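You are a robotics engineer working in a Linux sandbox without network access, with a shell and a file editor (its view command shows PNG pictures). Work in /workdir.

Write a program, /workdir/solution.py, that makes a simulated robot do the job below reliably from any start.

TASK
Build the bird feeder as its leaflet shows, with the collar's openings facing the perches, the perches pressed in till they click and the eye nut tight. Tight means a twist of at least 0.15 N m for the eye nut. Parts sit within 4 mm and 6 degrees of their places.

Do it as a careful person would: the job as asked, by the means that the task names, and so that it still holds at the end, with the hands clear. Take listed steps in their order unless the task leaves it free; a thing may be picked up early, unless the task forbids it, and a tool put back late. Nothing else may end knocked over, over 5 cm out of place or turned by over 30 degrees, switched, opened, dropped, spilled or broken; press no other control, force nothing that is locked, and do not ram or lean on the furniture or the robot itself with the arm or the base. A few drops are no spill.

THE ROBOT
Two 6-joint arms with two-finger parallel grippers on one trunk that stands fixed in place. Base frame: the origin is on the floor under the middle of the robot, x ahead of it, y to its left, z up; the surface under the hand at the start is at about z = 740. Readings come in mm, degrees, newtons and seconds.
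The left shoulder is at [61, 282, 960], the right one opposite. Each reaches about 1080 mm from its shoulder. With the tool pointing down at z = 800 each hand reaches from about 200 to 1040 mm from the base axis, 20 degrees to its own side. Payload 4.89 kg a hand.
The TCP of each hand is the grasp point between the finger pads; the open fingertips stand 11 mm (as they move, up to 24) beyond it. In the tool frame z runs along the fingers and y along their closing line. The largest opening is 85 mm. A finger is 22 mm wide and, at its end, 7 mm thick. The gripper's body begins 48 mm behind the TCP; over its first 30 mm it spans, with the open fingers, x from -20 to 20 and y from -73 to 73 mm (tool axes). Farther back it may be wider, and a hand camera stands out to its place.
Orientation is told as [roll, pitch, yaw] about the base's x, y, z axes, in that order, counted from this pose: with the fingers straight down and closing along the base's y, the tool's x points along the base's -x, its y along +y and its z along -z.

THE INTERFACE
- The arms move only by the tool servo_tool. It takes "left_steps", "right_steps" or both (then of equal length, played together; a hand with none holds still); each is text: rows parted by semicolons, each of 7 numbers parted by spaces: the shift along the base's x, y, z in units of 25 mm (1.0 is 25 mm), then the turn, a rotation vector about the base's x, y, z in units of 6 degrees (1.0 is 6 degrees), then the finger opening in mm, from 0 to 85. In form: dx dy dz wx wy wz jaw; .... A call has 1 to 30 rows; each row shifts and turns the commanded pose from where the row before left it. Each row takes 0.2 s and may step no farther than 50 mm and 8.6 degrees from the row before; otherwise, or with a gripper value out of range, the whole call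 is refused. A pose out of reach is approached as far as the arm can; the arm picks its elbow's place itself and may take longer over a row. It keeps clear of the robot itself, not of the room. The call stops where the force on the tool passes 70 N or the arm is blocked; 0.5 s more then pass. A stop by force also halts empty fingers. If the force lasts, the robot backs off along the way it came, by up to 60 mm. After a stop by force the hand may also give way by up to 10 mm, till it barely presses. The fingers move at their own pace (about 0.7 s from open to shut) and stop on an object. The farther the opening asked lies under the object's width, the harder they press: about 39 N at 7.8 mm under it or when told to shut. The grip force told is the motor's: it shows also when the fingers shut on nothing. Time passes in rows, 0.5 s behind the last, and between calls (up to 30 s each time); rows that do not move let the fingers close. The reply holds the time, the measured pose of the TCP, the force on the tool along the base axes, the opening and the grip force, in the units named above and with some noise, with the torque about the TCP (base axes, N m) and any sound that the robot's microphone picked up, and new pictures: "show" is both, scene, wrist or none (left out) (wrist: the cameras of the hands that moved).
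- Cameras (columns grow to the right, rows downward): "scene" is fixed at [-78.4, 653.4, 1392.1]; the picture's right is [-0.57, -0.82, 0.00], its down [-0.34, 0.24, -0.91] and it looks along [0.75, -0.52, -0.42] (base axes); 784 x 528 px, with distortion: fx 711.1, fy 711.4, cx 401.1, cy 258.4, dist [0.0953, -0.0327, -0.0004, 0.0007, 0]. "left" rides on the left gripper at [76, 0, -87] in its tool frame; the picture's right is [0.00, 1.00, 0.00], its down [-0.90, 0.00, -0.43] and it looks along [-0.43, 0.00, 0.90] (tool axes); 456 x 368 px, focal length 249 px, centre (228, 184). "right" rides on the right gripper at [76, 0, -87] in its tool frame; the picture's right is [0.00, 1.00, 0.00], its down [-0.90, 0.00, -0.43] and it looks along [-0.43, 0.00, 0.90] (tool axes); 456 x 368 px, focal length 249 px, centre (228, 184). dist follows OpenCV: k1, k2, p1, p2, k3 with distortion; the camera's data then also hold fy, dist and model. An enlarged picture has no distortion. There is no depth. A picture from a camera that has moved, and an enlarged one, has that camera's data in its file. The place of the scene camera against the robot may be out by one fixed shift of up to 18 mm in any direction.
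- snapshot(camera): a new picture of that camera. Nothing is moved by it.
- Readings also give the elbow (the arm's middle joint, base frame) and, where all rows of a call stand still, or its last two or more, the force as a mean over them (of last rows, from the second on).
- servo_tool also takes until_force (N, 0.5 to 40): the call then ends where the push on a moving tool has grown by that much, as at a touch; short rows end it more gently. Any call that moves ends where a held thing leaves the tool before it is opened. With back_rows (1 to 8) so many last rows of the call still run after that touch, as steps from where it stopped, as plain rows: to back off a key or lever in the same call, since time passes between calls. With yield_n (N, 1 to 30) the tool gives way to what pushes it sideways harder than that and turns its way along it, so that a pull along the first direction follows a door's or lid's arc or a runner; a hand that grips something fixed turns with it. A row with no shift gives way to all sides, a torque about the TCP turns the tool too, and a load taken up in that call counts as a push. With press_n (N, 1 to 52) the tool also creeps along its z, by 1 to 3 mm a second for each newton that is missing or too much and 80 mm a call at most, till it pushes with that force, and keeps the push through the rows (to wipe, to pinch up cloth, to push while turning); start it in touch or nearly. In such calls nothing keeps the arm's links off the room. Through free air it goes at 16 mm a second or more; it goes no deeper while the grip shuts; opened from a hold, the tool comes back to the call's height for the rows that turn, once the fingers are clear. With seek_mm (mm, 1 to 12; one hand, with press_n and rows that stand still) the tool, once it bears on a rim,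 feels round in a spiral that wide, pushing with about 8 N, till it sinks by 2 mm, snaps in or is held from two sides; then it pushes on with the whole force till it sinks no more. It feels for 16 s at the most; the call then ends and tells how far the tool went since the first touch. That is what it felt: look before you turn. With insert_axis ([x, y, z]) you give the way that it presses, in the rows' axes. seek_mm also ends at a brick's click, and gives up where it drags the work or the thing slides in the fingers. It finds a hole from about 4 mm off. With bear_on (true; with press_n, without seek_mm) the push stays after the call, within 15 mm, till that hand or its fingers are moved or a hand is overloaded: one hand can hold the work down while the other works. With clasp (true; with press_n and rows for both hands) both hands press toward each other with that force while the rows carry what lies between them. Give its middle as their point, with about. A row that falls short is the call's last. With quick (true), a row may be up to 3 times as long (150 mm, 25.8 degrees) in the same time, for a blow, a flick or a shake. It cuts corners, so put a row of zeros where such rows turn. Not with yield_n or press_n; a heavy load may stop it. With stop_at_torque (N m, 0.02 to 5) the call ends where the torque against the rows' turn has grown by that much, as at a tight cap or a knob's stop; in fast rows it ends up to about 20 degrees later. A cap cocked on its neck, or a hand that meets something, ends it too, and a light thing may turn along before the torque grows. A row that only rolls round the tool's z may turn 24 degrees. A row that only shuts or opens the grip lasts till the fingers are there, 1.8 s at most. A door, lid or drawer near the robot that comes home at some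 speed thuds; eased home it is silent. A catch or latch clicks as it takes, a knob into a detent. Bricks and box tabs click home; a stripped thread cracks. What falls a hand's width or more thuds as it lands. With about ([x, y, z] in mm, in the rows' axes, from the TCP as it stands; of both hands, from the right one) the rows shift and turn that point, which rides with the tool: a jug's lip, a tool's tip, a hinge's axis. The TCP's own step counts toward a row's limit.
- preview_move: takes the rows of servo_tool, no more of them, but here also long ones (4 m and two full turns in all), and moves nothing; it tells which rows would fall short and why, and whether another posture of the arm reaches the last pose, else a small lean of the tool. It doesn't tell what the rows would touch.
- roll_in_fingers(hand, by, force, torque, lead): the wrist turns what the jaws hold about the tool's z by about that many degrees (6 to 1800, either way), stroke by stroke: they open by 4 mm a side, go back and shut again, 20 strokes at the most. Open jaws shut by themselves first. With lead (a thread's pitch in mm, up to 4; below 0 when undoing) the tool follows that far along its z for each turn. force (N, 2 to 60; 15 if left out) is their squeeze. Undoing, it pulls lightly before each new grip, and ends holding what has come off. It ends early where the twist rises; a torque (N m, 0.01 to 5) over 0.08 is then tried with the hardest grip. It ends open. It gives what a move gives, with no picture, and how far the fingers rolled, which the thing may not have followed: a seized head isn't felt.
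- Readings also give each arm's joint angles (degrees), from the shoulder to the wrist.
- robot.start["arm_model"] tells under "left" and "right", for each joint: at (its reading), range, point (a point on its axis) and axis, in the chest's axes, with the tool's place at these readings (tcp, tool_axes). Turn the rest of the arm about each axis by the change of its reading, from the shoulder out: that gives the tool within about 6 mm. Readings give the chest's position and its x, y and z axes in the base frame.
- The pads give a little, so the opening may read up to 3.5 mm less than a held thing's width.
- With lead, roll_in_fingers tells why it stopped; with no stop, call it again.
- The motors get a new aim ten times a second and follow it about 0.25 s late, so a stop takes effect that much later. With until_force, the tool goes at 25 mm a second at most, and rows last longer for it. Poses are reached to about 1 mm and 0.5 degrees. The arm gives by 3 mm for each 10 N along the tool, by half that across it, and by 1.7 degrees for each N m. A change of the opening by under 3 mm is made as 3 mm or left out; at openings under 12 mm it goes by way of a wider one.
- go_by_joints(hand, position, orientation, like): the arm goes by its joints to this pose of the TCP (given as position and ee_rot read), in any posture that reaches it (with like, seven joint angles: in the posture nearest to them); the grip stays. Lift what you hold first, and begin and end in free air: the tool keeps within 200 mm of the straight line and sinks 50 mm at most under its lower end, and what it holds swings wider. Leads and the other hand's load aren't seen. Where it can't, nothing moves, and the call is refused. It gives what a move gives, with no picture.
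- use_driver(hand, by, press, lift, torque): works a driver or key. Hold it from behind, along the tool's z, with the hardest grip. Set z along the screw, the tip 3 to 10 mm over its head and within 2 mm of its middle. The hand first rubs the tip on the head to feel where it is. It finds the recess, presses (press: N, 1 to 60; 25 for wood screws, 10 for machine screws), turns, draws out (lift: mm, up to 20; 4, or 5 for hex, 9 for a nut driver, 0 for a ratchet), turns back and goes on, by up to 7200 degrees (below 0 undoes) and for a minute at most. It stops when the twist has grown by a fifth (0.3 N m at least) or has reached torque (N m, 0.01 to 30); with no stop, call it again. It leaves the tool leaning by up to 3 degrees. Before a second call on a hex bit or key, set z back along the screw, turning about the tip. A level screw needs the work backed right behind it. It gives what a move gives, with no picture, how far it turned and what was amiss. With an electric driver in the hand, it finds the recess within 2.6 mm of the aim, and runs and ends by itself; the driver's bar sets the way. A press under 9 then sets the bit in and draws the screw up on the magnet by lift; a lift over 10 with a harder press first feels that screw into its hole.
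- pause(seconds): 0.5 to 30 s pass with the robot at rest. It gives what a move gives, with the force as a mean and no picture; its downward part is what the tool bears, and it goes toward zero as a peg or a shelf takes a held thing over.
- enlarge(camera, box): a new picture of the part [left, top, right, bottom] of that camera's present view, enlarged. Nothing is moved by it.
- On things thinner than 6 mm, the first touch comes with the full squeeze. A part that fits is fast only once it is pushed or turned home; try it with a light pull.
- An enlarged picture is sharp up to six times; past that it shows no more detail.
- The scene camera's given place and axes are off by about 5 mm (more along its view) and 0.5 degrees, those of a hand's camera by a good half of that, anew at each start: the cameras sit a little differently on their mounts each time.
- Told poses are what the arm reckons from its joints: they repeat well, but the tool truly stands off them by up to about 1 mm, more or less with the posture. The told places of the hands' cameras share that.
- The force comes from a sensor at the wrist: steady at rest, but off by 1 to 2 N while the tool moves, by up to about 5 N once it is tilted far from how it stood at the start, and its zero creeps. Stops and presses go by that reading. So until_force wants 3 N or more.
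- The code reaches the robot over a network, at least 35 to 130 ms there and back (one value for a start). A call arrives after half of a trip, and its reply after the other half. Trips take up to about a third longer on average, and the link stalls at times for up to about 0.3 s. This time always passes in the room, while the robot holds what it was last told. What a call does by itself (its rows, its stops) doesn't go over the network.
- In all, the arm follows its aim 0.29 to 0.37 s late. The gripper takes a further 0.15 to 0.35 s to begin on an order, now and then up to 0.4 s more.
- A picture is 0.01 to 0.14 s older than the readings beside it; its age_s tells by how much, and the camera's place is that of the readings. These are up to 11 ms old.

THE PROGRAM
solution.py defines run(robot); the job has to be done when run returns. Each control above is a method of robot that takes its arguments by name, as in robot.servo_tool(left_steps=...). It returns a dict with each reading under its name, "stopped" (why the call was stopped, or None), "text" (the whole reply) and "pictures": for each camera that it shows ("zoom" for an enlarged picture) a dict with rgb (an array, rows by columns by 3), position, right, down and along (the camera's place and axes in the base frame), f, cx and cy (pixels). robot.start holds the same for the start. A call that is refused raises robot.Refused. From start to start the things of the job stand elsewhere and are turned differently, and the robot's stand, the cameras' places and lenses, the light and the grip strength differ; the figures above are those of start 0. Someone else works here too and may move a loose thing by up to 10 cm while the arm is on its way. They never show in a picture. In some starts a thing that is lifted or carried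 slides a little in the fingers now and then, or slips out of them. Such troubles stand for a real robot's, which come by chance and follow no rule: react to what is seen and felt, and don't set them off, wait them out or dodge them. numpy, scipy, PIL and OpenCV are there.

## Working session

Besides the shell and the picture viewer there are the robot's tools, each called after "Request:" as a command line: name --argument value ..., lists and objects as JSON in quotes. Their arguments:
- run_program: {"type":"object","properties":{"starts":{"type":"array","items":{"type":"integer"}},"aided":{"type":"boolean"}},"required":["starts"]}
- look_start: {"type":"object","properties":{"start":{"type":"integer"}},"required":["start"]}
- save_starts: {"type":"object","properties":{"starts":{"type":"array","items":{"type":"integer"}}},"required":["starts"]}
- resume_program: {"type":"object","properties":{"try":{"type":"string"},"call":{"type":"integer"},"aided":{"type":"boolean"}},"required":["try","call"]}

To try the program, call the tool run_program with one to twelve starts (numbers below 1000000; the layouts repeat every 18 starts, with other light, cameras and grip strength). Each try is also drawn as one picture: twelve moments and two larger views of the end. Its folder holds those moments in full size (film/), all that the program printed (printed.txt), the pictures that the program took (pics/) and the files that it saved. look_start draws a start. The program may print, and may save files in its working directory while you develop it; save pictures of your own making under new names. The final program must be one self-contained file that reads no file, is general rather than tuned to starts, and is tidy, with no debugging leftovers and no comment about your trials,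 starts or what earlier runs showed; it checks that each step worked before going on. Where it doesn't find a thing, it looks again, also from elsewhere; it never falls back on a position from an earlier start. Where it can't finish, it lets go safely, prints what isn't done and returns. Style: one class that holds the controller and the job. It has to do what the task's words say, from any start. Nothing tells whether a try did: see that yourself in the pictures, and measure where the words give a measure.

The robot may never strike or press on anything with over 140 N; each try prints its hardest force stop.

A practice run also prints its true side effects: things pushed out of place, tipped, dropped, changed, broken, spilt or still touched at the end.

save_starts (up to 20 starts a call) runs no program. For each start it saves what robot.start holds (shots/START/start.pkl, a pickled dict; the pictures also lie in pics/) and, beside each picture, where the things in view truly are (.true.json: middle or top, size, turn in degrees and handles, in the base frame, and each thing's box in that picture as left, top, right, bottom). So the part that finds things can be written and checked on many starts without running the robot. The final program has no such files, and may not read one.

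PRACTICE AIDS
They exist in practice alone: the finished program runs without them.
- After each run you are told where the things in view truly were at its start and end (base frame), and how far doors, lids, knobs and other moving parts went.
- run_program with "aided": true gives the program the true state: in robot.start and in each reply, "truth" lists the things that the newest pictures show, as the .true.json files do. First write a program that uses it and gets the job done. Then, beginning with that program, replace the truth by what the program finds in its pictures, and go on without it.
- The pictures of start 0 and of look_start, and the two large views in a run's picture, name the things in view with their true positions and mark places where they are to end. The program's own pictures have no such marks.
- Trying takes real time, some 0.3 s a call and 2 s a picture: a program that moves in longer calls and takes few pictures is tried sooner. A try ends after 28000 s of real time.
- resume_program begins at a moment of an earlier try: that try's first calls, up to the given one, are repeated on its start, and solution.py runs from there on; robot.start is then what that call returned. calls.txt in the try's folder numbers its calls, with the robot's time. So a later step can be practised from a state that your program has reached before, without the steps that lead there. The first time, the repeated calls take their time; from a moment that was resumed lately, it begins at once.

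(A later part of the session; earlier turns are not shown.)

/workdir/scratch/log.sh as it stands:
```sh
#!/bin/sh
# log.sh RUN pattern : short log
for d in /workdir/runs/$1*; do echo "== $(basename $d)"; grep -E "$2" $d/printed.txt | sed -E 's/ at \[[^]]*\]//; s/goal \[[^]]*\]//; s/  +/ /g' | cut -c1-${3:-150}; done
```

Request:
run_program --starts '[120,118,122,123,124,125,126,127]' --aided true

```text
start 120: the program ran to its end; ended at 929 s after 465 calls; force stops 0; side effects: none; picture: runs/027_start120/film.png
truly, at the start (base frame, mm): feeder dish middle [855.0, -190.0, 829.0], turned -90.0 degrees; seed cone middle [685.0, -371.0, 754.0], turned -125.0 degrees; port collar middle [995.0, 17.0, 760.0], turned 65.0 degrees; seed tube middle [709.0, -195.0, 790.0], turned 164.0 degrees; tube top middle [873.0, -33.0, 747.0], turned -118.0 degrees; rain roof middle [875.0, -407.0, 758.0], turned 73.0 degrees; perch middle [798.0, 94.0, 764.0], turned -30.0 degrees; perch middle [859.0, 59.0, 764.0], turned -30.0 degrees; eye nut middle [723.0, -54.0, 749.0], turned -81.0 degrees
truly, at the end (base frame, mm): feeder dish middle [854.0, -188.0, 829.0], turned -90.0 degrees; seed cone middle [854.0, -189.0, 760.0], turned -126.0 degrees; port collar middle [854.0, -187.0, 766.0], turned 89.0 degrees; seed tube middle [854.0, -188.0, 824.0], turned 163.0 degrees; tube top middle [854.0, -187.0, 873.0], turned -107.0 degrees; rain roof middle [854.0, -187.0, 889.0], turned 66.0 degrees; perch middle [854.0, -246.0, 768.0], turned -89.0 degrees; perch middle [855.0, -130.0, 768.0], turned -91.0 degrees; eye nut middle [855.0, -188.0, 929.0], turned -14.0 degrees
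                                                                                                                                                                                                                                                                                                                                                                                                                                                                                                                                                                                                                                                                                                                                                                                                                                                                                                                                                                                                                                                                                                                                                                                                                                                                                                                                                                                                                                                                                                                                                                                                                                                                                                                                                                                                                                                                                                                                                                                                                                                                                                                                                                                                                                                                                                                                                                                                                                                                                                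                                                                                                  .

start 118: the program ran to its end; ended at 941 s after 478 calls; force stops 0; side effects: none; picture: runs/027_start118/film.png
truly, at the start (base frame, mm): feeder dish middle [825.0, -85.0, 829.0], turned 2.0 degrees; seed cone middle [818.0, 37.0, 754.0], turned 92.0 degrees; port collar middle [730.0, -223.0, 760.0], turned -97.0 degrees; seed tube middle [968.0, -251.0, 790.0], turned -159.0 degrees; tube top middle [942.0, 56.0, 747.0], turned -176.0 degrees; rain roof middle [780.0, -372.0, 758.0], turned 90.0 degrees; perch middle [745.0, 172.0, 764.0], turned 15.0 degrees; perch middle [813.0, 190.0, 764.0], turned 15.0 degrees; eye nut middle [659.0, 0.0, 749.0], turned -36.0 degrees; perch block middle [779.0, 181.0, 748.0], turned -75.0 degrees
truly, at the end (base frame, mm): feeder dish middle [828.0, -84.0, 829.0], turned 1.0 degrees; seed cone middle [828.0, -84.0, 760.0], turned 94.0 degrees; port collar middle [827.0, -84.0, 766.0], turned 180.0 degrees; seed tube middle [827.0, -84.0, 824.0], turned -159.0 degrees; tube top middle [827.0, -85.0, 873.0], turned 68.0 degrees; rain roof middle [828.0, -83.0, 889.0], turned 85.0 degrees; perch middle [770.0, -85.0, 768.0], turned 0.0 degrees; perch middle [886.0, -84.0, 768.0], turned 3.0 degrees; eye nut middle [827.0, -85.0, 929.0], turned -114.0 degrees
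                                                                                                                                                                                                                                                                                                                                                                                                                                                                                                                                                                                                                                                                                                                                                                                                                                                                                                                                                                                                                                                                                                                                                                                                                                                                                                                                                                                                                                                                                                                                                                                                                                                                                                                                                                                                                                                                                                                                                                                                                                                                                                                                                                                                                                                                                                                                                                                                                                                                                                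                                                                                                  .

start 122: the program ran to its end; ended at 970 s after 495 calls; force stops 0; side effects: none; picture: runs/027_start122/film.png
truly, at the start (base frame, mm): feeder dish middle [910.0, 66.0, 829.0], turned 152.0 degrees; seed cone middle [709.0, -24.0, 754.0], turned 44.0 degrees; port collar middle [893.0, -115.0, 760.0], turned 111.0 degrees; seed tube middle [930.0, -199.0, 790.0], turned -2.0 degrees; tube top middle [719.0, 116.0, 747.0], turned -41.0 degrees; rain roof middle [877.0, -305.0, 758.0], turned 89.0 degrees; perch middle [691.0, 279.0, 764.0], turned -36.0 degrees; perch middle [748.0, 238.0, 764.0], turned -36.0 degrees; eye nut middle [658.0, -245.0, 749.0], turned -92.0 degrees; perch block middle [720.0, 258.0, 748.0], turned -126.0 degrees; fountain top middle [775.0, -535.0, 750.0], turned 0.0 degrees
truly, at the end (base frame, mm): feeder dish middle [851.0, 90.0, 829.0], turned 150.0 degrees; port collar middle [852.0, 90.0, 766.0], turned 150.0 degrees; seed tube middle [852.0, 90.0, 824.0], turned -4.0 degrees; rain roof middle [852.0, 89.0, 889.0], turned 96.0 degrees; perch middle [801.0, 119.0, 768.0], turned -28.0 degrees; perch middle [901.0, 61.0, 768.0], turned -29.0 degrees; eye nut middle [851.0, 90.0, 929.0], turned 173.0 degrees
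                                                                                                                                                                                                                                                                                                                                                                                                                                                                                                                                                                                                                                                                                                                                                                                                                                                                                                                                                                                                                                                                                                                                                                                                                                                                                                                                                                                                                                                                                                                                                                                                                                                                                                                                                                                                                                                                                                                                                                                                                                                                                                                                                                                                                                                                                                                                                                                                                                                                                                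                                                                                                  .

start 123: the program ran to its end; ended at 930 s after 461 calls; force stops 0; side effects: none; picture: runs/027_start123/film.png
truly, at the start (base frame, mm): feeder dish middle [833.0, -203.0, 829.0], turned -166.0 degrees; seed cone middle [983.0, -170.0, 754.0], turned -137.0 degrees; port collar middle [842.0, 195.0, 760.0], turned -173.0 degrees; seed tube middle [737.0, -390.0, 790.0], turned -68.0 degrees; tube top middle [959.0, -38.0, 747.0], turned -17.0 degrees; rain roof middle [903.0, -390.0, 758.0], turned -3.0 degrees; perch middle [750.0, 51.0, 764.0], turned 5.0 degrees; perch middle [819.0, 57.0, 764.0], turned 5.0 degrees; eye nut middle [828.0, -62.0, 749.0], turned -163.0 degrees; perch block middle [785.0, 54.0, 748.0], turned -85.0 degrees
truly, at the end (base frame, mm): feeder dish middle [832.0, -203.0, 829.0], turned -167.0 degrees; seed cone middle [833.0, -203.0, 760.0], turned -167.0 degrees; port collar middle [833.0, -203.0, 766.0], turned -167.0 degrees; seed tube middle [833.0, -203.0, 824.0], turned -69.0 degrees; tube top middle [833.0, -203.0, 873.0], turned -39.0 degrees; rain roof middle [834.0, -203.0, 889.0], turned -3.0 degrees; perch middle [889.0, -189.0, 768.0], turned 13.0 degrees; perch middle [776.0, -216.0, 768.0], turned 13.0 degrees; eye nut middle [832.0, -202.0, 929.0], turned 166.0 degrees
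                                                                                                                                                                                                                                                                                                                                                                                                                                                                                                                                                                                                                                                                                                                                                                                                                                                                                                                                                                                                                                                                                                                                                                                                                                                                                                                                                                                                                                                                                                                                                                                                                                                                                                                                                                                                                                                                                                                                                                                                                                                                                                                                                                                                                                                                                                                                                                                                                                                                                                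                                                                                                  .

start 124: the program ran to its end; ended at 1058 s after 519 calls; force stops 0; side effects: none; picture: runs/027_start124/film.png
truly, at the start (base frame, mm): feeder dish middle [865.0, -91.0, 829.0], turned 158.0 degrees; seed cone middle [994.0, 63.0, 754.0], turned -169.0 degrees; port collar middle [689.0, -5.0, 760.0], turned 83.0 degrees; seed tube middle [897.0, -247.0, 790.0], turned -77.0 degrees; tube top middle [712.0, 90.0, 747.0], turned -106.0 degrees; rain roof middle [867.0, -389.0, 758.0], turned -86.0 degrees; perch middle [825.0, 184.0, 764.0], turned -18.0 degrees; perch middle [892.0, 163.0, 764.0], turned -18.0 degrees; eye nut middle [872.0, 85.0, 749.0], turned -173.0 degrees; perch block middle [859.0, 173.0, 748.0], turned -108.0 degrees
truly, at the end (base frame, mm): feeder dish middle [852.0, -91.0, 829.0], turned -176.0 degrees; seed cone middle [852.0, -91.0, 760.0], turned -165.0 degrees; port collar middle [852.0, -92.0, 766.0], turned 4.0 degrees; seed tube middle [851.0, -92.0, 824.0], turned -76.0 degrees; rain roof middle [851.0, -92.0, 889.0], turned -85.0 degrees; perch middle [794.0, -95.0, 768.0], turned 4.0 degrees; perch middle [909.0, -87.0, 768.0], turned 4.0 degrees; eye nut middle [852.0, -91.0, 929.0], turned 1.0 degrees
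                                                                                                                                                                                                                                                                                                                                                                                                                                                                                                                                                                                                                                                                                                                                                                                                                                                                                                                                                                                                                                                                                                                                                                                                                                                                                                                                                                                                                                                                                                                                                                                                                                                                                                                                                                                                                                                                                                                                                                                                                                                                                                                                                                                                                                                                                                                                                                                                                                                                                                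                                                                                                  .

start 125: the program ran to its end; ended at 1485 s after 821 calls; force stops 0; side effects: none; picture: runs/027_start125/film.png
truly, at the start (base frame, mm): feeder dish middle [811.0, -187.0, 829.0], turned -102.0 degrees; seed cone middle [986.0, 35.0, 754.0], turned 84.0 degrees; port collar middle [869.0, 160.0, 760.0], turned -76.0 degrees; seed tube middle [994.0, -119.0, 790.0], turned 19.0 degrees; tube top middle [879.0, -39.0, 747.0], turned 124.0 degrees; rain roof middle [817.0, -422.0, 758.0], turned -64.0 degrees; perch middle [780.0, 55.0, 764.0], turned 0.0 degrees; perch middle [850.0, 55.0, 764.0], turned 0.0 degrees; eye nut middle [692.0, 18.0, 749.0], turned 102.0 degrees; perch block middle [815.0, 55.0, 748.0], turned -90.0 degrees
truly, at the end (base frame, mm): feeder dish middle [808.0, -185.0, 829.0], turned -99.0 degrees; seed cone middle [808.0, -186.0, 760.0], turned 54.0 degrees; port collar middle [809.0, -185.0, 766.0], turned -98.0 degrees; seed tube middle [808.0, -185.0, 824.0], turned 5.0 degrees; rain roof middle [807.0, -185.0, 889.0], turned -67.0 degrees; perch middle [799.0, -242.0, 768.0], turned -98.0 degrees; perch middle [818.0, -128.0, 768.0], turned -99.0 degrees; eye nut middle [809.0, -185.0, 929.0], turned 17.0 degrees
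                                                                                                                                                                                                                                                                                                                                                                                                                                                                                                                                                                                                                                                                                                                                                                                                                                                                                                                                                                                                                                                                                                                                                                                                                                                                                                                                                                                                                                                                                                                                                                                                                                                                                                                                                                                                                                                                                                                                                                                                                                                                                                                                                                                                                                                                                                                                                                                                                                                                                                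                                                                                                  .

start 126: the program ran to its end; ended at 1221 s after 606 calls; force stops 0; side effects: sf nut on the floor; picture: runs/027_start126/film.png
truly, at the start (base frame, mm): feeder dish middle [833.0, 2.0, 829.0], turned -15.0 degrees; seed cone middle [974.0, -1.0, 754.0], turned 25.0 degrees; port collar middle [871.0, 288.0, 760.0], turned 53.0 degrees; seed tube middle [685.0, -87.0, 790.0], turned 111.0 degrees; tube top middle [916.0, 159.0, 747.0], turned -160.0 degrees; rain roof middle [866.0, -305.0, 758.0], turned 115.0 degrees; perch middle [731.0, 193.0, 764.0], turned -21.0 degrees; perch middle [797.0, 168.0, 764.0], turned -21.0 degrees; eye nut middle [678.0, 36.0, 749.0], turned 61.0 degrees; perch block middle [764.0, 181.0, 748.0], turned -111.0 degrees
truly, at the end (base frame, mm): feeder dish middle [814.0, 9.0, 829.0], turned -15.0 degrees; seed cone middle [814.0, 9.0, 760.0], turned 76.0 degrees; port collar middle [814.0, 9.0, 766.0], turned -16.0 degrees; seed tube middle [814.0, 8.0, 824.0], turned 111.0 degrees; rain roof middle [814.0, 9.0, 889.0], turned 120.0 degrees; perch middle [758.0, 24.0, 768.0], turned -15.0 degrees; perch middle [870.0, -5.0, 768.0], turned -14.0 degrees; eye nut middle [1078.0, 460.0, 9.0], turned 136.0 degrees
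                                                                                                                                                                                                                                                                                                                                                                                                                                                                                                                                                                                                                                                                                                                                                                                                                                                                                                                                                                                                                                                                                                                                                                                                                                                                                                                                                                                                                                                                                                                                                                                                                                                                                                                                                                                                                                                                                                                                                                                                                                                                                                                                                                                                                                                                                                                                                                                                                                                                                                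                                                                                                  .

start 127: the program ran to its end; ended at 976 s after 491 calls; force stops 0; side effects: none; picture: runs/027_start127/film.png
truly, at the start (base frame, mm): feeder dish middle [836.0, -224.0, 829.0], turned -104.0 degrees; seed cone middle [688.0, -207.0, 754.0], turned 86.0 degrees; port collar middle [730.0, -67.0, 760.0], turned 135.0 degrees; seed tube middle [978.0, -291.0, 790.0], turned -159.0 degrees; tube top middle [752.0, 92.0, 747.0], turned -49.0 degrees; rain roof middle [796.0, -480.0, 758.0], turned 153.0 degrees; perch middle [872.0, -28.0, 764.0], turned 14.0 degrees; perch middle [940.0, -10.0, 764.0], turned 14.0 degrees; eye nut middle [664.0, 27.0, 749.0], turned -18.0 degrees
truly, at the end (base frame, mm): feeder dish middle [837.0, -224.0, 829.0], turned -107.0 degrees; seed cone middle [837.0, -223.0, 760.0], turned 84.0 degrees; port collar middle [836.0, -224.0, 766.0], turned 75.0 degrees; seed tube middle [837.0, -224.0, 824.0], turned -161.0 degrees; tube top middle [837.0, -223.0, 873.0], turned -108.0 degrees; rain roof middle [837.0, -223.0, 889.0], turned 155.0 degrees; perch middle [853.0, -168.0, 768.0], turned 74.0 degrees; perch middle [820.0, -280.0, 768.0], turned 74.0 degrees; eye nut middle [837.0, -224.0, 929.0], turned -15.0 degrees
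                                                                                                                                                                                                                                                                                                                                                                                                                                                                                                                                                                                                                                                                                                                                                                                                                                                                                                                                                                                                                                                                                                                                                                                                                                                                                                                                                                                                                                                                                                                                                                                                                                                                                                                                                                                                                                                                                                                                                                                                                                                                                                                                                                                                                                                                                                                                                                                                                                                                                                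                                                                                                  .
```

```bash
cd /workdir; scratch/log.sh 027 'Trouble|UPSET|EXAMINED|TAKE top|TAKE perch|INSPECT|Not done|STOPPED|BUG|HEARD.*thud' 130
```

```text
== 027_start118
 INSPECT right [-0.5 0.2 5.7] rel yaw -1.1 collar yaw 0.8 tilt 0.8 ERR [ 0.6 0.3 -0.3] dyaw -0.2 truetilt 0
TAKE perch 1 left cost 3.2 [ 0. -30. -74.9] call 116 t 199.7
 INSPECT left [-58. 0. 10.4] rel yaw 6.7 perch yaw 8.6 tilt 0.2 ERR [ 0.4 -0.8 -0.4] dyaw -0.4 truetilt 0
TAKE perch 1 left cost 3.5 [ 0. -30. -81.4] call 141 t 234.7
 INSPECT left [-57.7 0. 10.2] rel yaw -0.5 perch yaw 1.0 tilt 0.2 ERR [ 0. -0.2 -0.7] dyaw -0.0 truetilt 0
TAKE perch 2 left cost 3.7 [ 0. -38. -74.9] call 181 t 296.2
 INSPECT left [58.6 -0. 10.2] rel yaw 9.8 perch yaw 10.8 tilt 0.5 ERR [ 0.6 -0.7 -1.1] dyaw -0.2 truetilt 0
TAKE perch 2 left cost 5.1 [ 0. -38. -79.2] call 207 t 332.5
 INSPECT left [58.8 0. 10.3] rel yaw 1.5 perch yaw 2.5 tilt 1.1 ERR [ 0.3 0.1 -0.9] dyaw -0.5 truetilt 0
TAKE top left cost 0.8 [ 0. -38. -15.] call 268 t 437.4
UPSET top
 v082 EXAMINED 0.98 rest 0 10s top yaw -1.2 tilt 179.4 ERR [ 1.2 0.4 -0.2] dyaw 24.8 truetilt 180
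 v087 EXAMINED 0.96 rest 0 12s top yaw -77.7 tilt 179.5 ERR [ 0.9 -0.4 -0.9] dyaw 38.3 truetilt 180
TAKE top right cost 11.8 [ 0. -44. -0.] call 303 t 508.9
 v094 EXAMINED 0.93 rest 1 14s top yaw -151.2 tilt 0.1 ERR [ 0. -0.6 -1. ] dyaw -37.2 truetilt 0
 v099 EXAMINED 0.95 rest 1 15s top yaw 72.7 tilt 0.1 ERR [ 0.4 0.3 -0.8] dyaw 6.7 truetilt 0
TAKE top right cost 1.5 [ 0. -25. 15.] call 341 t 600.0
 INSPECT right [ 0.4 0.1 167.2] rel yaw -26.1 nut yaw -25.1 tilt 1.4 ERR [ 1.2 1.1 -1.2] dyaw -1.1 truetilt 0
== 027_start120
 INSPECT left [-1.3 0.1 6.2] rel yaw -0.4 collar yaw 89.4 tilt 2.7 ERR [0.6 0.5 0.3] dyaw 0.4 truetilt 0
TAKE perch 1 right cost 2.9 [ 0. -30. 60.3] call 111 t 203.6
 INSPECT right [57.9 0. 10.1] rel yaw 6.2 perch yaw 96.2 tilt 0.8 ERR [-0.9 0. -0.8] dyaw 0.2 truetilt 0
TAKE perch 1 right cost 2.9 [ 0. -30. 6.2] call 136 t 240.9
 INSPECT right [58.3 0. 10. ] rel yaw 0.4 perch yaw 90.4 tilt 1.1 ERR [-0.7 0.1 -0.9] dyaw -0.6 truetilt 0
TAKE perch 2 right cost 2.8 [ 0. -30. 60.3] call 173 t 298.8
 INSPECT right [-58. 0. 10.] rel yaw 6.4 perch yaw 96.3 tilt 0.3 ERR [-0.2 0.2 -1.1] dyaw 0.3 truetilt 0
TAKE perch 2 right cost 5.4 [ -0. -30. 6.3] call 198 t 334.1
 INSPECT right [-58. 0. 10.2] rel yaw -0.6 perch yaw 89.5 tilt 0.5 ERR [-0.4 0.6 -0.8] dyaw 0.5 truetilt 0
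TAKE top left cost 0.8 [ 0. -38. -15.] call 254 t 431.0
UPSET top
 v082 EXAMINED 0.97 rest 0 11s top yaw 0.8 tilt 179.4
 v087 EXAMINED 0.93 rest 0 16s top yaw -2.0 tilt 179.3
TAKE top left cost 11.4 [ 0. -44. -0.] call 290 t 502.1
 v094 EXAMINED 0.91 rest 1 17s top yaw -1.9 tilt 0.1 ERR [ 0.5 1.1 -0.6] dyaw 14.1 truetilt 0
 v099 EXAMINED 0.95 rest 1 13s top yaw 0.4 tilt 0.1 ERR [-0.7 0.5 -0.7] dyaw 16.4 truetilt 0
TAKE top right cost 1.6 [ 0. -25. 15.] call 323 t 571.0
 INSPECT right [ 0.2 0.5 166.7] rel yaw -13.4 nut yaw 76.7 tilt 1.6 ERR [-1.7 0.4 -1.4] dyaw 0.7 truetilt 0
== 027_start122
 INSPECT right [0.4 0.9 5.7] rel yaw 0.8 collar yaw -26.8 tilt 0.9 ERR [ 0.4 1.7 -0.4] dyaw 0.2 truetilt 0
TAKE perch 1 right cost 2.8 [ 0. -30. 54.4] call 128 t 226.7
 INSPECT right [-58. 0. 10.7] rel yaw 5.5 perch yaw 158.5 tilt 0.7 ERR [ 1.2 0.7 -0.3] dyaw -0.5 truetilt 0
TAKE perch 1 right cost 3.7 [ -0. -38. 68.5] call 155 t 264.9
 INSPECT right [-58. 0. 10.5] rel yaw 0.4 perch yaw 153.2 tilt 0.5 ERR [ 0.2 0.9 -0.3] dyaw 0.2 truetilt 0
TAKE perch 2 right cost 2.8 [ 0. -38. 54.4] call 197 t 327.0
 INSPECT right [58.4 0. 10.6] rel yaw 6.7 perch yaw 159.5 tilt 0.4 ERR [ 1. 1. -0.7] dyaw 0.5 truetilt 0
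TAKE perch 2 right cost 3.5 [ -0. -38. 69.5] call 225 t 366.2
 INSPECT right [58.6 0. 10.4] rel yaw 0.1 perch yaw 153.0 tilt 1.1 ERR [ 1. 1.5 -0.8] dyaw 0.0 truetilt 0
TAKE top right cost 0.8 [ 0. -38. 30.] call 281 t 456.8
UPSET top
 v090 EXAMINED 0.97 rest 0 12s top yaw -5.9 tilt 179.4
 v095 EXAMINED 0.95 rest 0 16s top yaw -3.1 tilt 179.6
TAKE top right cost 11.7 [ 0. -44. -0.] call 316 t 530.1
 v102 EXAMINED 0.92 rest 1 11s top yaw -0.2 tilt 0.0 ERR [ 0.8 1.6 -0.5] dyaw 19.8 truetilt 0
 v107 EXAMINED 0.93 rest 1 10s top yaw -3.7 tilt 0.1 ERR [ 0.2 0. -0.7] dyaw 16.3 truetilt 0
TAKE top left cost 1.6 [ 0. -25. -30.] call 349 t 601.3
 INSPECT left [ 1.1 0.9 166. ] rel yaw -69.8 nut yaw 83.1 tilt 2.2 ERR [ 0. -0.1 -1.9] dyaw 0.1 truetilt 0
== 027_start123
 INSPECT right [-1.5 1.2 6.3] rel yaw -0.2 collar yaw 13.3 tilt 3.2 ERR [-1.1 -0.7 0.4] dyaw 0.3 truetilt 0
TAKE perch 1 left cost 3.3 [ 0. -30. -85.2] call 111 t 200.3
 INSPECT left [-58. 0. 10.8] rel yaw 6.6 perch yaw 20.0 tilt 0.1 ERR [-0.3 1.5 0.1] dyaw 0.0 truetilt 0
TAKE perch 1 left cost 3.4 [ -0. -30. -70.] call 136 t 238.2
 INSPECT left [-58. -0. 10.6] rel yaw -0.5 perch yaw 13.3 tilt 0.3 ERR [-0. 1. -0.3] dyaw 0.3 truetilt 0
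TAKE perch 2 right cost 3.8 [ 0. -30. 94.8] call 174 t 303.5
 INSPECT right [58.7 -0. 10.5] rel yaw 5.9 perch yaw 20.3 tilt 1.1 ERR [-0.1 -0.4 -0.6] dyaw 0.3 truetilt 0
TAKE perch 2 right cost 5.2 [ -0. 30. -69.7] call 198 t 341.6
 INSPECT right [58.3 -0. 10. ] rel yaw 0.3 perch yaw 14.3 tilt 0.8 ERR [-0.7 -0.8 -0.7] dyaw 0.3 truetilt 0
TAKE top left cost 0.8 [ 0. -38. -15.] call 257 t 450.8
UPSET top
 v082 EXAMINED 0.98 rest 0 11s top yaw -69.4 tilt 179.5
TAKE top left cost 12.8 [ -0. -44. 30.] call 280 t 491.4
 v089 EXAMINED 0.93 rest 1 10s top yaw -1.5 tilt 0.1 ERR [ 0.5 1.4 -1. ] dyaw 36.5 truetilt 0
 v094 EXAMINED 0.96 rest 1 15s top yaw -0.7 tilt 0.1 ERR [-0. -0.6 -1. ] dyaw 37.3 truetilt 0
TAKE top right cost 1.7 [ 0. -25. 15.] call 313 t 558.6
 INSPECT right [ 0.3 -0.3 166.6] rel yaw 62.3 nut yaw 76.3 tilt 2.3 ERR [-0.6 -1.4 -1.5] dyaw 0.3 truetilt 0
== 027_start124
 INSPECT right [ 0.3 -0.4 5.6] rel yaw 0.4 collar yaw 4.0 tilt 0.8 ERR [-0.8 -0.7 -0.3] dyaw 0.0 truetilt 0
TAKE perch 1 right cost 3.5 [ 0. -30. 72.5] call 129 t 238.3
 INSPECT right [-58. 0. 9.9] rel yaw 7.1 perch yaw -169.9 tilt 0.3 ERR [-1. -0.1 -0.8] dyaw 0.1 truetilt 0
TAKE perch 1 right cost 4.7 [ 0. 30. 100.1] call 154 t 276.1
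 INSPECT right [-57.9 -0. 10.2] rel yaw 0.5 perch yaw -176.0 tilt 0.2 ERR [-0.9 -0.8 -0.8] dyaw 0.0 truetilt 0
TAKE perch 2 left cost 5.5 [ 0. -38. -107.8] call 192 t 342.8
 INSPECT left [58.7 -0. 8.7] rel yaw 7.9 perch yaw -170.3 tilt 0.8 ERR [ 1.4 -0.4 -2.5] dyaw -0.3 truetilt 0
TAKE perch 2 left cost 7.1 [ 0. -38. -80.3] call 228 t 393.5
 INSPECT left [58.4 -0. 9.9] rel yaw 0.3 perch yaw -177.1 tilt 0.8 ERR [ 0.3 0.4 -1.2] dyaw -0.1 truetilt 0
TAKE top left cost 0.8 [ 0. -38. -15.] call 287 t 497.4
UPSET top
 v087 EXAMINED 1.00 rest 0 12s top yaw 71.0 tilt 180.0 ERR [-0.7 -0.9 -0.8] dyaw 16.0 truetilt 180
 v092 EXAMINED 0.95 rest 0 14s top yaw 67.3 tilt 179.6 ERR [ 0.6 1.1 -1. ] dyaw 12.3 truetilt 180
TAKE top left cost 11.8 [ -0. -44. 30.] call 322 t 569.9
Trouble: the top is not where it was.
 v099 EXAMINED 0.94 rest 0 12s top yaw 0.9 tilt 179.4
TAKE top left cost 11.6 [ 0. -44. -0.] call 342 t 616.6
 v106 EXAMINED 0.93 rest 1 10s top yaw -0.6 tilt 0.1 ERR [ 0.3 1.1 -0.9] dyaw 5.4 truetilt 0
 v111 EXAMINED 0.96 rest 1 9s top yaw 2.0 tilt 0.0 ERR [-1. -1. -0.6] dyaw 8.0 truetilt 0
TAKE top right cost 1.6 [ 0. -25. 15.] call 375 t 689.7
 INSPECT right [ 0.8 -0. 166.8] rel yaw 88.4 nut yaw 91.0 tilt 2.0 ERR [-1.7 -0.8 -1.5] dyaw -0.0 truetilt 0
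== 027_start125
 INSPECT left [0.3 0.1 5.5] rel yaw -0.4 collar yaw -102.7 tilt 1.0 ERR [ 0.4 -0.6 -0.5] dyaw 0.3 truetilt 0
TAKE perch 1 right cost 3.5 [ 0. -30. 90.1] call 103 t 194.4
 INSPECT right [-58.2 0. 10.5] rel yaw 15.9 perch yaw -86.4 tilt 0.2 ERR [ 1.5 -0.3 -0.6] dyaw -0.4 truetilt 0
TAKE perch 1 right cost 2.7 [ 0. -38. 3.6] call 128 t 231.5
 INSPECT right [-57.5 0. 10.4] rel yaw 1.1 perch yaw -101.7 tilt 0.4 ERR [ 1.1 -0.1 -0.5] dyaw 0.3 truetilt 0
TAKE perch 2 left cost 3.4 [ 0. -30. -89.9] call 164 t 289.8
Trouble: the perch 2 does not go in.
Trouble: the perch 2 does not go in.
Trouble: the perch 2 slipped out of the fingers.
Trouble: the perch 2 is not in its place.
 v077 EXAMINED 0.95 rest 0 18s perch yaw 1.0 tilt 1.3 ERR [-0. -0.7 -1. ] dyaw 0.0 truetilt 0
 v082 EXAMINED 0.97 rest 0 18s perch yaw -178.9 tilt 0.1 ERR [ 1. 0.5 -0.9] dyaw 0.1 truetilt 0
TAKE perch 2 right cost 4.9 [ -0. -30. 91.1] call 473 t 748.8
 v089 EXAMINED 0.94 rest 1 16s perch yaw 135.2 tilt 0.0 ERR [ 1.1 0. -1.3] dyaw 0.2 truetilt 0
TAKE perch 2 right cost 2.8 [ 0. -30. 45.2] call 497 t 806.5
 INSPECT right [58.4 -0. 10.5] rel yaw 3.7 perch yaw 83.4 tilt 0.6 ERR [ 1. 0.4 -0.7] dyaw 0.4 truetilt 0
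TAKE perch 2 right cost 3.3 [ 0. -38. -6.6] call 554 t 899.9
 INSPECT right [58.1 0. 10.8] rel yaw 0.4 perch yaw 79.6 tilt 1.0 ERR [ 1.5 0.4 -0.3] dyaw 0.6 truetilt 0
TAKE top left cost 0.8 [ 0. -38. -15.] call 612 t 1002.4
UPSET top
 v117 EXAMINED 0.97 rest 0 9s top yaw 0.1 tilt 179.6 ERR [-0.2 -1.2 -0.9] dyaw 7.1 truetilt 180
TAKE top left cost 14.5 [ 0. -44. -30.] call 635 t 1042.7
 v124 EXAMINED 0.93 rest 1 9s top yaw 69.2 tilt 0.0 ERR [ 0.2 -0.9 -1.1] dyaw 1.2 truetilt 0
 v129 EXAMINED 0.94 rest 1 9s top yaw 72.5 tilt 0.1 ERR [ 1.1 0.1 -0.5] dyaw 4.5 truetilt 0
TAKE top right cost 1.9 [ 0. -25. 45.] call 668 t 1114.3
 INSPECT right [ 0.4 0.5 166.6] rel yaw 27.9 nut yaw -72.9 tilt 1.9 ERR [ 0.4 -0.1 -1.4] dyaw 0.1 truetilt 0
== 027_start126
 HEARD thud call 72
 STOPPED stopped in row 8 (left hand): the held thing left the tool; the commanded pose is now the measured one
Trouble: the cone slipped out of the fingers.
 v034 EXAMINED 0.99 rest 1 12s cone yaw -178.2 tilt 0.1 ERR [ 0.6 -0.4 -0.5] dyaw 33.8 truetilt 0
 INSPECT left [-0. 0.8 5.5] rel yaw -0.8 collar yaw -15.7 tilt 0.9 ERR [-1.1 -0.7 -0.5] dyaw 0.3 truetilt 0
TAKE perch 1 right cost 3.0 [ 0. -30. 69.2] call 147 t 350.2
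 INSPECT right [58.4 0. 10.3] rel yaw 6.7 perch yaw 171.5 tilt 0.8 ERR [ 1.4 0.1 -0.6] dyaw 0.5 truetilt 0
TAKE perch 1 right cost 3.6 [ -0. -38. 81.5] call 174 t 392.1
 INSPECT right [58. -0. 10.6] rel yaw 1.0 perch yaw 166.2 tilt 0.2 ERR [ 1. -0.5 -0.4] dyaw 0.2 truetilt 0
TAKE perch 2 left cost 3.9 [ -0. -30. -111.] call 215 t 461.4
 INSPECT left [-57.8 0. 10.4] rel yaw 6.8 perch yaw 171.8 tilt 0.4 ERR [-1.3 -0.5 -0.5] dyaw -0.2 truetilt 0
TAKE perch 2 left cost 4.1 [ 0. -30. -98.2] call 239 t 498.6
 INSPECT left [-57.8 0. 10.4] rel yaw 0.0 perch yaw 164.9 tilt 0.5 ERR [-1.3 -0.3 -0.8] dyaw -0.1 truetilt 0
TAKE top left cost 0.8 [ -0. -38. -45.] call 296 t 607.1
UPSET top
 v096 EXAMINED 0.95 rest 0 10s top yaw -2.9 tilt 162.0 ERR [ 0.7 -0.4 -0.9] dyaw -6.9 truetilt 162
 v101 EXAMINED 0.95 rest 0 10s top yaw -2.5 tilt 161.9 ERR [-1.1 -0.6 -1.1] dyaw -6.5 truetilt 162
TAKE top left cost 7.2 [ -0. -44. -108.8] call 332 t 681.3
 v108 EXAMINED 0.89 rest 1 9s top yaw -6.1 tilt 0.1 ERR [-0.8 -0.3 -0.6] dyaw -29.1 truetilt 0
 v113 EXAMINED 0.95 rest 1 11s top yaw -73.5 tilt 0.1 ERR [ 0.8 -0.2 -0.2] dyaw -6.5 truetilt 0
TAKE top right cost 2.4 [ 0. -25. 75.] call 369 t 760.1
 STOPPED stopped in row 3 (left hand): the held thing left the tool; the commanded pose is now the measured one
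Trouble: the nut slipped out of the fingers.
 HEARD thud, thud, thud call 423
Trouble: the nut is not to be seen.
Trouble: the nut is not to be seen.
Trouble: the nut is not to be seen.
Trouble: the nut is not to be seen.
Trouble: the nut is not to be seen.
Trouble: the nut is not to be seen.
Trouble: the nut is not to be seen.
Trouble: the nut is not to be seen.
Trouble: the nut is not to be seen.
Not done: nut
== 027_start127
 INSPECT right [-0.7 0.1 6. ] rel yaw 2.1 collar yaw -101.9 tilt 0.7 ERR [ 0.2 0.4 -0.2] dyaw 0.1 truetilt 0
TAKE perch 1 left cost 3.3 [ 0. -38. -75.4] call 104 t 187.2
 INSPECT left [58.1 -0. 10.5] rel yaw 5.1 perch yaw 81.3 tilt 0.5 ERR [-0.3 -1.2 -0.2] dyaw 0.3 truetilt 0
TAKE perch 1 left cost 3.8 [ -0. -38. -8.7] call 139 t 236.1
 INSPECT left [58.2 0. 11. ] rel yaw -0.2 perch yaw 76.3 tilt 0.9 ERR [-0.6 -0.3 -0.1] dyaw 0.3 truetilt 0
 v056 EXAMINED 0.93 rest 1 25s perch yaw 14.6 tilt 0.0 ERR [-0.3 -1.7 -0.6] dyaw 0.6 truetilt 0
TAKE perch 2 left cost 6.0 [ 0. -38. -75.4] call 182 t 307.3
 INSPECT left [-58.8 0. 10.5] rel yaw 7.3 perch yaw 82.8 tilt 0.8 ERR [-1. -1.1 -0.7] dyaw -0.2 truetilt 0
TAKE perch 2 left cost 11.4 [ -0. -36. -7.2] call 206 t 360.2
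 INSPECT left [-58.8 0. 10.2] rel yaw 0.4 perch yaw 76.3 tilt 0.7 ERR [-0.7 -0.8 -1.3] dyaw 0.3 truetilt 0
TAKE top left cost 0.8 [ 0. -38. -0.] call 265 t 461.7
UPSET top
 v084 EXAMINED 0.98 rest 0 10s top yaw -0.1 tilt 179.8 ERR [ 0.2 0.9 -0.8] dyaw 32.9 truetilt 180
 v089 EXAMINED 0.94 rest 0 14s top yaw 0.3 tilt 179.5 ERR [-0.2 -0.9 -0.1] dyaw 33.3 truetilt 180
TAKE top left cost 11.5 [ -0. -44. 30.] call 300 t 530.1
 v096 EXAMINED 0.91 rest 1 15s top yaw -0.4 tilt 0.1 ERR [ 0.3 -1.4 -0.3] dyaw 13.6 truetilt 0
 v101 EXAMINED 0.98 rest 1 13s top yaw 0.6 tilt 0.1 ERR [ 0.7 0.4 -0.8] dyaw 14.6 truetilt 0
TAKE top right cost 1.6 [ 0. -25. 15.] call 333 t 597.3
Trouble: the top is not where it was.
 v108 EXAMINED 0.99 rest 1 11s top yaw -74.0 tilt 0.1 ERR [ 0.5 0.5 -0.5] dyaw 30.0 truetilt 0
TAKE top right cost 1.7 [ 0. -25. 15.] call 352 t 628.7
 INSPECT right [ 0. -0.6 166.3] rel yaw 0.1 nut yaw 76.0 tilt 2.1 ERR [-0.2 0.6 -2. ] dyaw 1.0 truetilt 0
```

```bash
cd /workdir; grep -n -A12 "TAKE nut" runs/027_start126/printed.txt | cut -c1-200 | head -50; sed -n '415,425p' runs/027_start126/calls.txt | cut -c1-400
```

```text
136:TAKE nut left cost 13.0 [  0.  -20.  -27.5] goal [739.8 136.9 759.7] call 415 t 846.8
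137-   v127 take/take fit 0.90 moved [ 0.9 -0.3 -0.6] nut at [677.5  35.  747.1] yaw -26.9 tilt 109.2 ERR [-0.5 -1.  -1.9] dyaw 2.1 truetilt 109
138-   v128 GRIP [0.61, 0.98, 0.98, 0.98, 0.86, 0.96, 0.57, 0.14, 0.9, 0.66, 0.87, 0.21, 0.21, 0.26, 0.2, 0.17, 0.21, 0.33, 0.17, 0.19, 0.06] gap 24.4 nut at [676.   34.9 765.8] yaw -27.5 tilt 109.1 E
139-   SLID 13.6 nut at [675.2  34.2 758.7] yaw -23.3 tilt 128.0 ERR [-2.8 -0.8 -7.3] dyaw 1.7 truetilt 109
140-   STOPPED stopped in row 3 (left hand): the held thing left the tool; the commanded pose is now the measured one
141-Trouble: the nut slipped out of the fingers.
142-   at call 422 picture 129 ['mount', 'mount', 'fetch', 'set_down', 'travel', 'move', 'check_hold']
143-   HEARD thud, thud, thud call 423
144-   MEASURED left dish at [813.4   8.8 828.6] yaw -15.1 tilt 0.0 ERR [-0.6 -0.2 -0.4] dyaw -0.1 truetilt 0
145-survey dish(813,8)U 794
146-survey dish(813,8)U 776
147-survey dish(813,8)U 763
148-Trouble: the nut is not to be seen.
415 847.0 s enlarge
416 857.8 s servo_tool
417 858.0 s enlarge
418 860.6 s servo_tool
419 863.4 s servo_tool
420 865.2 s servo_tool
421 865.3 s enlarge
422 867.4 s servo_tool
423 869.4 s servo_tool
424 872.2 s servo_tool
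425 874.0 s servo_tool
```

```bash
cd /workdir; awk '/TAKE perch 1/{f=1} f{print} /Fitted the perch 2/{exit}' runs/027_start125/printed.txt | cut -c1-170 | awk '!/lower/ || (n++%6==0)' | head -90
```

```text
TAKE perch 1 right cost 3.5 [  0.  -30.   90.1] goal [ 798.4 -244.4  751. ] call 103 t 194.4
   v039 take/take fit 0.93 moved [-0.2  0.4  0.1] perch at [781.2  55.5 762.6] yaw 0.1 tilt 0.1 ERR [ 1.2  0.5 -1.4] dyaw 0.1 truetilt 0
   v040 GRIP [0.78] gap 14.3 perch at [781.8  55.3 780.2] yaw 0.1 tilt 0.0 ERR [ 0.8  0.3 -1.8] dyaw 0.1 truetilt 4
   v041 GRIP [0.35, 0.48, 0.31, 0.31] gap 14.0 perch at [ 799.6 -244.2  811.9] yaw -95.4 tilt 0.1 ERR [ 3.6 -0.2 -8.1] dyaw 2.6 truetilt 3
   lower [ 791.2 -242.7] short -3.3 [ 1.4  0.8 -2.6]
   v046 inspect agree [0.96, 0.95, 0.95, 0.95]
   INSPECT right [-58.2   0.   10.5] rel yaw 15.9 perch at [ 799.5 -243.3  768.4] yaw -86.4 tilt 0.2 ERR [ 1.5 -0.3 -0.6] dyaw -0.4 truetilt 0
TAKE perch 1 right cost 2.7 [  0.  -38.    3.6] goal [ 799.6 -243.4  750.9] call 128 t 231.5
   v047 take/take fit 0.83 moved [-1.1  0.   0. ] perch at [ 798.5 -243.2  768.4] yaw -86.2 tilt 0.3 ERR [ 0.5 -0.2 -0.6] dyaw -0.2 truetilt 0
   v051 inspect agree [0.97, 0.95, 0.95, 0.95]
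   INSPECT right [-57.5   0.   10.4] rel yaw 1.1 perch at [ 799.1 -242.1  768.5] yaw -101.7 tilt 0.4 ERR [ 1.1 -0.1 -0.5] dyaw 0.3 truetilt 0
   HEARD snap call 156
   CLICK at [-0.4, 8.2]
Fitted the perch 1.
   v053 measure/fit_resting fit 0.99 moved [ 0.9 -0.3 -1.4] perch at [850.1  54.2 762.6] yaw 0.1 tilt 0.0 ERR [ 0.1 -0.8 -1.4] dyaw 0.1 truetilt 0
   v054 measure/fit_resting fit 0.95 moved [-0.1 -0.2 -0.8] perch at [850.   54.  763.2] yaw 0.1 tilt 0.0 ERR [ 0.  -1.  -0.8] dyaw 0.1 truetilt 0
   MEASURED left perch at [850.   54.  763.2] yaw 0.1 tilt 0.0 ERR [ 0.  -1.  -0.8] dyaw 0.1 truetilt 0
TAKE perch 2 left cost 3.4 [  0.  -30.  -89.9] goal [ 824.5 -129.4  751.2] call 164 t 289.8
   v055 take/take fit 0.90 moved [ 0.1  0.1 -0.6] perch at [850.1  54.1 762.6] yaw 0.2 tilt 0.3 ERR [ 0.1 -0.9 -1.4] dyaw 0.2 truetilt 0
   v056 GRIP [0.95] gap 14.0 perch at [850.   54.2 781.1] yaw 0.1 tilt 0.0 ERR [ 0.  -0.8 -0.9] dyaw 0.1 truetilt 1
   v057 GRIP [0.87] gap 14.0 perch at [ 824.7 -129.5  812. ] yaw 83.7 tilt 0.3 ERR [ 1.7 -0.5 -3. ] dyaw 1.7 truetilt 1
   lower [ 813.6 -127.6] short 3.5 [ 0.1 -3.4 -1.4]
   lower [ 816.4 -127.9] short 5.5 [-0.4 -2.8 -0.7]
   lower [ 813.  -126.3] short 6.3 [ 0.2 -3.1 -1.1]
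   lower [ 810.6 -129.7] short 6.2 [ 0.7 -3.4 -0.8]
   lower [ 817.2 -126.8] short 11.1 [ 1.2 -3.4 -0.3]
Trouble: the perch 2 does not go in.
   at call 268 picture 59 ['mount', 'mount', 'insert', 'insert', 'feel_in']
   lower [799.8 148.1] short 11.4 [ 2.5 -2.4 -0.1]
   lower [798.6 151.6] short 11.5 [ 3.5 -2.7 -0.9]
   lower [797.4 149.5] short 11.7 [ 3.3 -2.5 -1. ]
   lower [798.6 146. ] short 12.0 [ 2.7 -2.3 -1. ]
   lower [797.4 152.3] short 12.1 [ 3.1 -2.9 -1. ]
Trouble: the perch 2 does not go in.
   at call 364 picture 59 ['clear_hands', 'put_aside', 'set_down', 'feel_in']
   lower [800.  150.7] short 12.2 [ 2.7 -1.9 -1.6]
   lower [801.2 151.4] short 12.3 [ 2.4 -2.  -0.7]
   lower [802.4 149.3] short 12.4 [ 2.7 -2.1 -0.6]
Trouble: the perch 2 slipped out of the fingers.
   at call 416 picture 59 ['clear_hands', 'put_aside', 'set_down', 'feel_in', 'move', 'check_hold']
   MEASURED right dish at [ 807.3 -184.2  829.4] yaw 77.3 tilt 0.0 ERR [ 1.3 -0.2  0.4] dyaw -2.7 truetilt 0
   v063 inspect agree [0.97, 0.97, 0.29, 0.26]
Trouble: the perch 2 is not in its place.
   at call 430 picture 64 ['mount', 'mount', 'inspect', 'inspect']
   MEASURED right dish at [ 807.2 -184.2  829.5] yaw 76.9 tilt 0.0 ERR [ 1.2 -0.2  0.5] dyaw -3.1 truetilt 0
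survey dish(807,-184)U perch 2(797,160)U tube(995,-118)U top(880,-37)U roof(817,-422)U nut(672,11)L 788
   v074 measure/fit_resting fit 0.99 moved [ 1.6 -1.2 -6.5] perch at [798.7 148.5 757.5] yaw 1.0 tilt 0.0 ERR [-0.3 -0.5 -0.5] dyaw 0.0 truetilt 0
   v077 EXAMINED 0.95 rest 0 18s perch at [799.  148.3 757. ] yaw 1.0 tilt 1.3 ERR [-0.  -0.7 -1. ] dyaw 0.0 truetilt 0
   MEASURED left perch at [799.  148.3 757. ] yaw 1.0 tilt 1.3 ERR [-0.  -0.7 -1. ] dyaw 0.0 truetilt 0
   v079 measure/fit_resting fit 0.97 moved [ 0.2 -0.1 -6.5] perch at [799.7 149.1 757.5] yaw 1.0 tilt 0.0 ERR [ 0.7  0.1 -0.5] dyaw -0.0 truetilt 0
   v082 EXAMINED 0.97 rest 0 18s perch at [800.  149.5 757.1] yaw -178.9 tilt 0.1 ERR [ 1.   0.5 -0.9] dyaw 0.1 truetilt 0
   MEASURED right perch at [800.  149.5 757.1] yaw -178.9 tilt 0.1 ERR [ 1.   0.5 -0.9] dyaw 0.1 truetilt 0
TAKE perch 2 right cost 4.9 [ -0.  -30.   91.1] goal [850.  54. 746.] call 473 t 748.8
   v083 take/take fit 0.93 moved [ 0.1 -0.5 -0. ] perch at [800.  148.9 757.1] yaw -178.8 tilt 0.1 ERR [ 1.  -0.1 -0.9] dyaw 0.2 truetilt 0
   v084 GRIP [0.99] gap 14.0 perch at [799.8 149.5 774.8] yaw -178.9 tilt 0.1 ERR [-0.2  0.5 -1.2] dyaw 0.1 truetilt 1
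   v086 measure/fit_resting fit 0.96 moved [ 0.4  0.7 -1.4] perch at [851.4  54.  762.6] yaw 135.3 tilt 0.0 ERR [ 1.4 -0.  -1.4] dyaw 0.3 truetilt 0
   v089 examine/fit_resting fit 0.94 moved [ 0.1 -0.1 -1.3] perch at [851.1  54.  762.7] yaw 135.2 tilt 0.0 ERR [ 1.1  0.  -1.3] dyaw 0.2 truetilt 0
   v089 EXAMINED 0.94 rest 1 16s perch at [851.1  54.  762.7] yaw 135.2 tilt 0.0 ERR [ 1.1  0.  -1.3] dyaw 0.2 truetilt 0
   MEASURED right perch at [851.1  54.  762.7] yaw 135.2 tilt 0.0 ERR [ 1.1  0.  -1.3] dyaw 0.2 truetilt 0
TAKE perch 2 right cost 2.8 [  0.  -30.   45.2] goal [ 820.4 -127.7  751.5] call 497 t 806.5
   v090 take/take fit 0.93 moved [ 0.1 -0.1  0.1] perch at [851.3  53.9 762.8] yaw 135.2 tilt 0.1 ERR [ 1.3 -0.1 -1.2] dyaw 0.2 truetilt 0
   v091 GRIP [0.96] gap 14.0 perch at [851.   54.2 780.4] yaw 135.2 tilt 0.0 ERR [ 1.   0.2 -1.6] dyaw 0.2 truetilt 1
   v092 GRIP [0.92] gap 14.0 perch at [ 820.3 -127.4  812.8] yaw 83.6 tilt 0.3 ERR [ 1.3 -0.4 -1.2] dyaw -0.4 truetilt 1
   lower [ 813.  -126.8] short 7.8 [ 1.2  0.7 -2.5]
   lower [ 809.4 -127.6] short 4.6 [ 1.2  0.8 -3.3]
   v097 inspect agree [0.98, 0.98, 0.97, 0.97]
   INSPECT right [58.4 -0.  10.5] rel yaw 3.7 perch at [ 818.  -127.6  768.3] yaw 83.4 tilt 0.6 ERR [ 1.   0.4 -0.7] dyaw 0.4 truetilt 0
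TAKE perch 2 right cost 3.3 [  0.  -38.   -6.6] goal [ 818.1 -127.5  750.8] call 554 t 899.9
   v098 take/take fit 0.86 moved [-0.4  0.2 -0.1] perch at [ 817.6 -127.4  768.2] yaw 83.2 tilt 0.5 ERR [ 0.6  0.6 -0.8] dyaw 0.2 truetilt 0
   v102 inspect agree [0.97, 0.97, 0.97, 0.97]
   INSPECT right [58.1  0.  10.8] rel yaw 0.4 perch at [ 818.5 -127.6  768.7] yaw 79.6 tilt 1.0 ERR [ 1.5  0.4 -0.3] dyaw 0.6 truetilt 0
   HEARD snap call 583
   CLICK at [-1.8, 9.0]
Fitted the perch 2.
```

```bash
cd /workdir; awk '/v057 GRIP/{f=1} f{print} /Trouble/{if(f)exit}' runs/027_start125/printed.txt | cut -c1-170; grep -h -c "lower" runs/02[567]*/printed.txt | tr '\n' ' '; echo; for f in runs/02[3-7]*/printed.txt; do awk -v F=$f '/^TAKE/{n=$2" "$3; s=""} /^   lower/{ if (n ~ /perch/) {for(i=1;i<=NF;i++) if($i=="short") s=s" "$(i+1)} } /INSPECT|Trouble/{ if (n ~ /perch/ && s!="") {k=split(s,a," "); if(k>1) print F,n,s}; s=""}' $f; done | cut -c6-200
```

```text
   v057 GRIP [0.87] gap 14.0 perch at [ 824.7 -129.5  812. ] yaw 83.7 tilt 0.3 ERR [ 1.7 -0.5 -3. ] dyaw 1.7 truetilt 1
   lower [ 814.2 -128.9] short 4.0 [ 0.6 -3.  -1.5]
   lower [ 812.8 -128.7] short 5.1 [ 0.4 -2.9 -1.2]
   lower [ 815.6 -129. ] short 3.8 [ 0.3 -3.5 -1.6]
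   lower [ 813.6 -127.6] short 3.5 [ 0.1 -3.4 -1.4]
   lower [ 813.3 -130. ] short 5.0 [ 0.4 -3.7 -0.9]
   lower [ 815.  -127.7] short 5.0 [ 0.5 -3.6 -0.9]
   lower [ 814.7 -130.1] short 4.7 [ 0.  -3.5 -0.7]
   lower [ 812.2 -127.4] short 5.4 [ 1.  -4.3 -0.5]
   lower [ 812.  -129.8] short 6.4 [ 0.3 -3.1 -0.6]
   lower [ 816.4 -127.9] short 5.5 [-0.4 -2.8 -0.7]
   lower [ 816.1 -130.3] short 6.2 [ 0.6 -3.2 -0.8]
   lower [ 811.4 -128.6] short 6.2 [ 0.4 -3.4 -0.5]
   lower [ 817.  -129.2] short 6.3 [ 1.  -3.6 -0.7]
   lower [ 814.4 -126.5] short 5.3 [ 0.1 -4.4 -0.8]
   lower [ 813.9 -131.2] short 4.2 [ 0.1 -3.1 -1.3]
   lower [ 813.  -126.3] short 6.3 [ 0.2 -3.1 -1.1]
   lower [ 812.5 -131.1] short 6.2 [ 0.6 -3.  -0.5]
   lower [ 815.8 -126.6] short 6.1 [ 0.4 -3.9 -0.8]
   lower [ 815.3 -131.4] short 4.8 [ 0.6 -3.1 -1.6]
   lower [ 810.8 -127.3] short 6.2 [ 0.9 -3.  -1. ]
   lower [ 817.5 -130.4] short 5.2 [-0.2 -3.2 -1. ]
   lower [ 810.6 -129.7] short 6.2 [ 0.7 -3.4 -0.8]
   lower [ 817.8 -128. ] short 6.1 [ 0.8 -3.9 -0.9]
   lower [ 810.  -128.4] short 6.2 [ 0.2 -3.5 -0.6]
   lower [ 818.3 -129.3] short 10.6 [ 0.  -3.3 -0.4]
   lower [ 811.6 -126.2] short 10.5 [ 0.5 -3.3 -0.4]
   lower [ 811.1 -130.9] short 11.1 [ 1.4 -3.1 -0.3]
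   lower [ 817.2 -126.8] short 11.1 [ 1.2 -3.4 -0.3]
   lower [ 816.7 -131.5] short 11.3 [ 1.2 -3.4  0. ]
   lower [ 809.4 -127.1] short 11.3 [ 0.9 -3.5  0. ]
   lower [ 809.2 -129.5] short 11.6 [ 0.9 -2.9 -0.3]
Trouble: the perch 2 does not go in.
34 22 12 46 12 16 12 15 17 13 11 12 20 15 13 14 27 15 46 15 3 17 19 15 19 17 22 108 14 18 
023_start58/printed.txt perch 1  6.4 0.8
023_start59/printed.txt perch 1  6.2 0.2
023_start60/printed.txt perch 1  6.9 -0.4
023_start63/printed.txt perch 1  7.0 8.2 -0.4
024_start68/printed.txt perch 2  4.3 -3.1
024_start70/printed.txt perch 2  5.6 6.5 -2.1
024_start71/printed.txt perch 1  6.5 0.4
024_start72/printed.txt perch 1  6.0 -0.5
024_start73/printed.txt perch 1  2.1 -1.9
024_start74/printed.txt perch 2  5.2 -1.0
024_start77/printed.txt perch 1  7.1 8.1 -0.7
024_start77/printed.txt perch 2  7.1 0.9
025_start203/printed.txt perch 2  7.1 5.5 7.7 5.6 5.6 7.5 7.1 8.4 7.7 8.2 8.0 7.3 8.1 7.9 7.6 7.4 7.7 7.5 8.1 8.2 8.5 8.3 8.5 8.5 8.5 8.5 8.3 8.4 8.6 8.4 8.1
025_start209/printed.txt perch 2  6.5 -1.3
026_start116/printed.txt perch 1  6.3 7.9 -0.7
026_start117/printed.txt perch 2  6.9 -0.6
026_start118/printed.txt perch 2  4.9 6.9 -0.6
026_start121/printed.txt perch 1  6.7 6.5 -1.1
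027_start122/printed.txt perch 2  6.5 -1.1
027_start124/printed.txt perch 2  6.7 6.4 6.9 7.7 -0.9
027_start125/printed.txt perch 2  4.0 5.1 3.8 3.5 5.0 5.0 4.7 5.4 6.4 5.5 6.2 6.2 6.3 5.3 4.2 6.3 6.2 6.1 4.8 6.2 5.2 6.2 6.1 6.2 10.6 10.5 11.1 11.1 11.3 11.3 11.6
027_start125/printed.txt perch 2  11.5 11.5 11.4 11.5 11.7 11.3 11.5 11.6 11.5 11.6 11.6 11.7 11.6 11.7 11.7 11.6 11.8 11.7 11.8 12.0 12.0 12.1 12.1 12.2 12.0 12.1 12.1 12.3 12.4 12.2 12.3
027_start125/printed.txt perch 2  12.2 12.2 12.1 12.2 12.1 12.5 12.6 12.3 12.2 12.3 12.5 12.3 12.5 12.4 12.6 12.7
027_start125/printed.txt perch 2  7.9 7.2 7.8 7.7 7.8 7.7 7.7 6.7 4.6 7.5 7.8 -1.1
027_start127/printed.txt perch 1  7.5 6.2 6.2 -1.2
```

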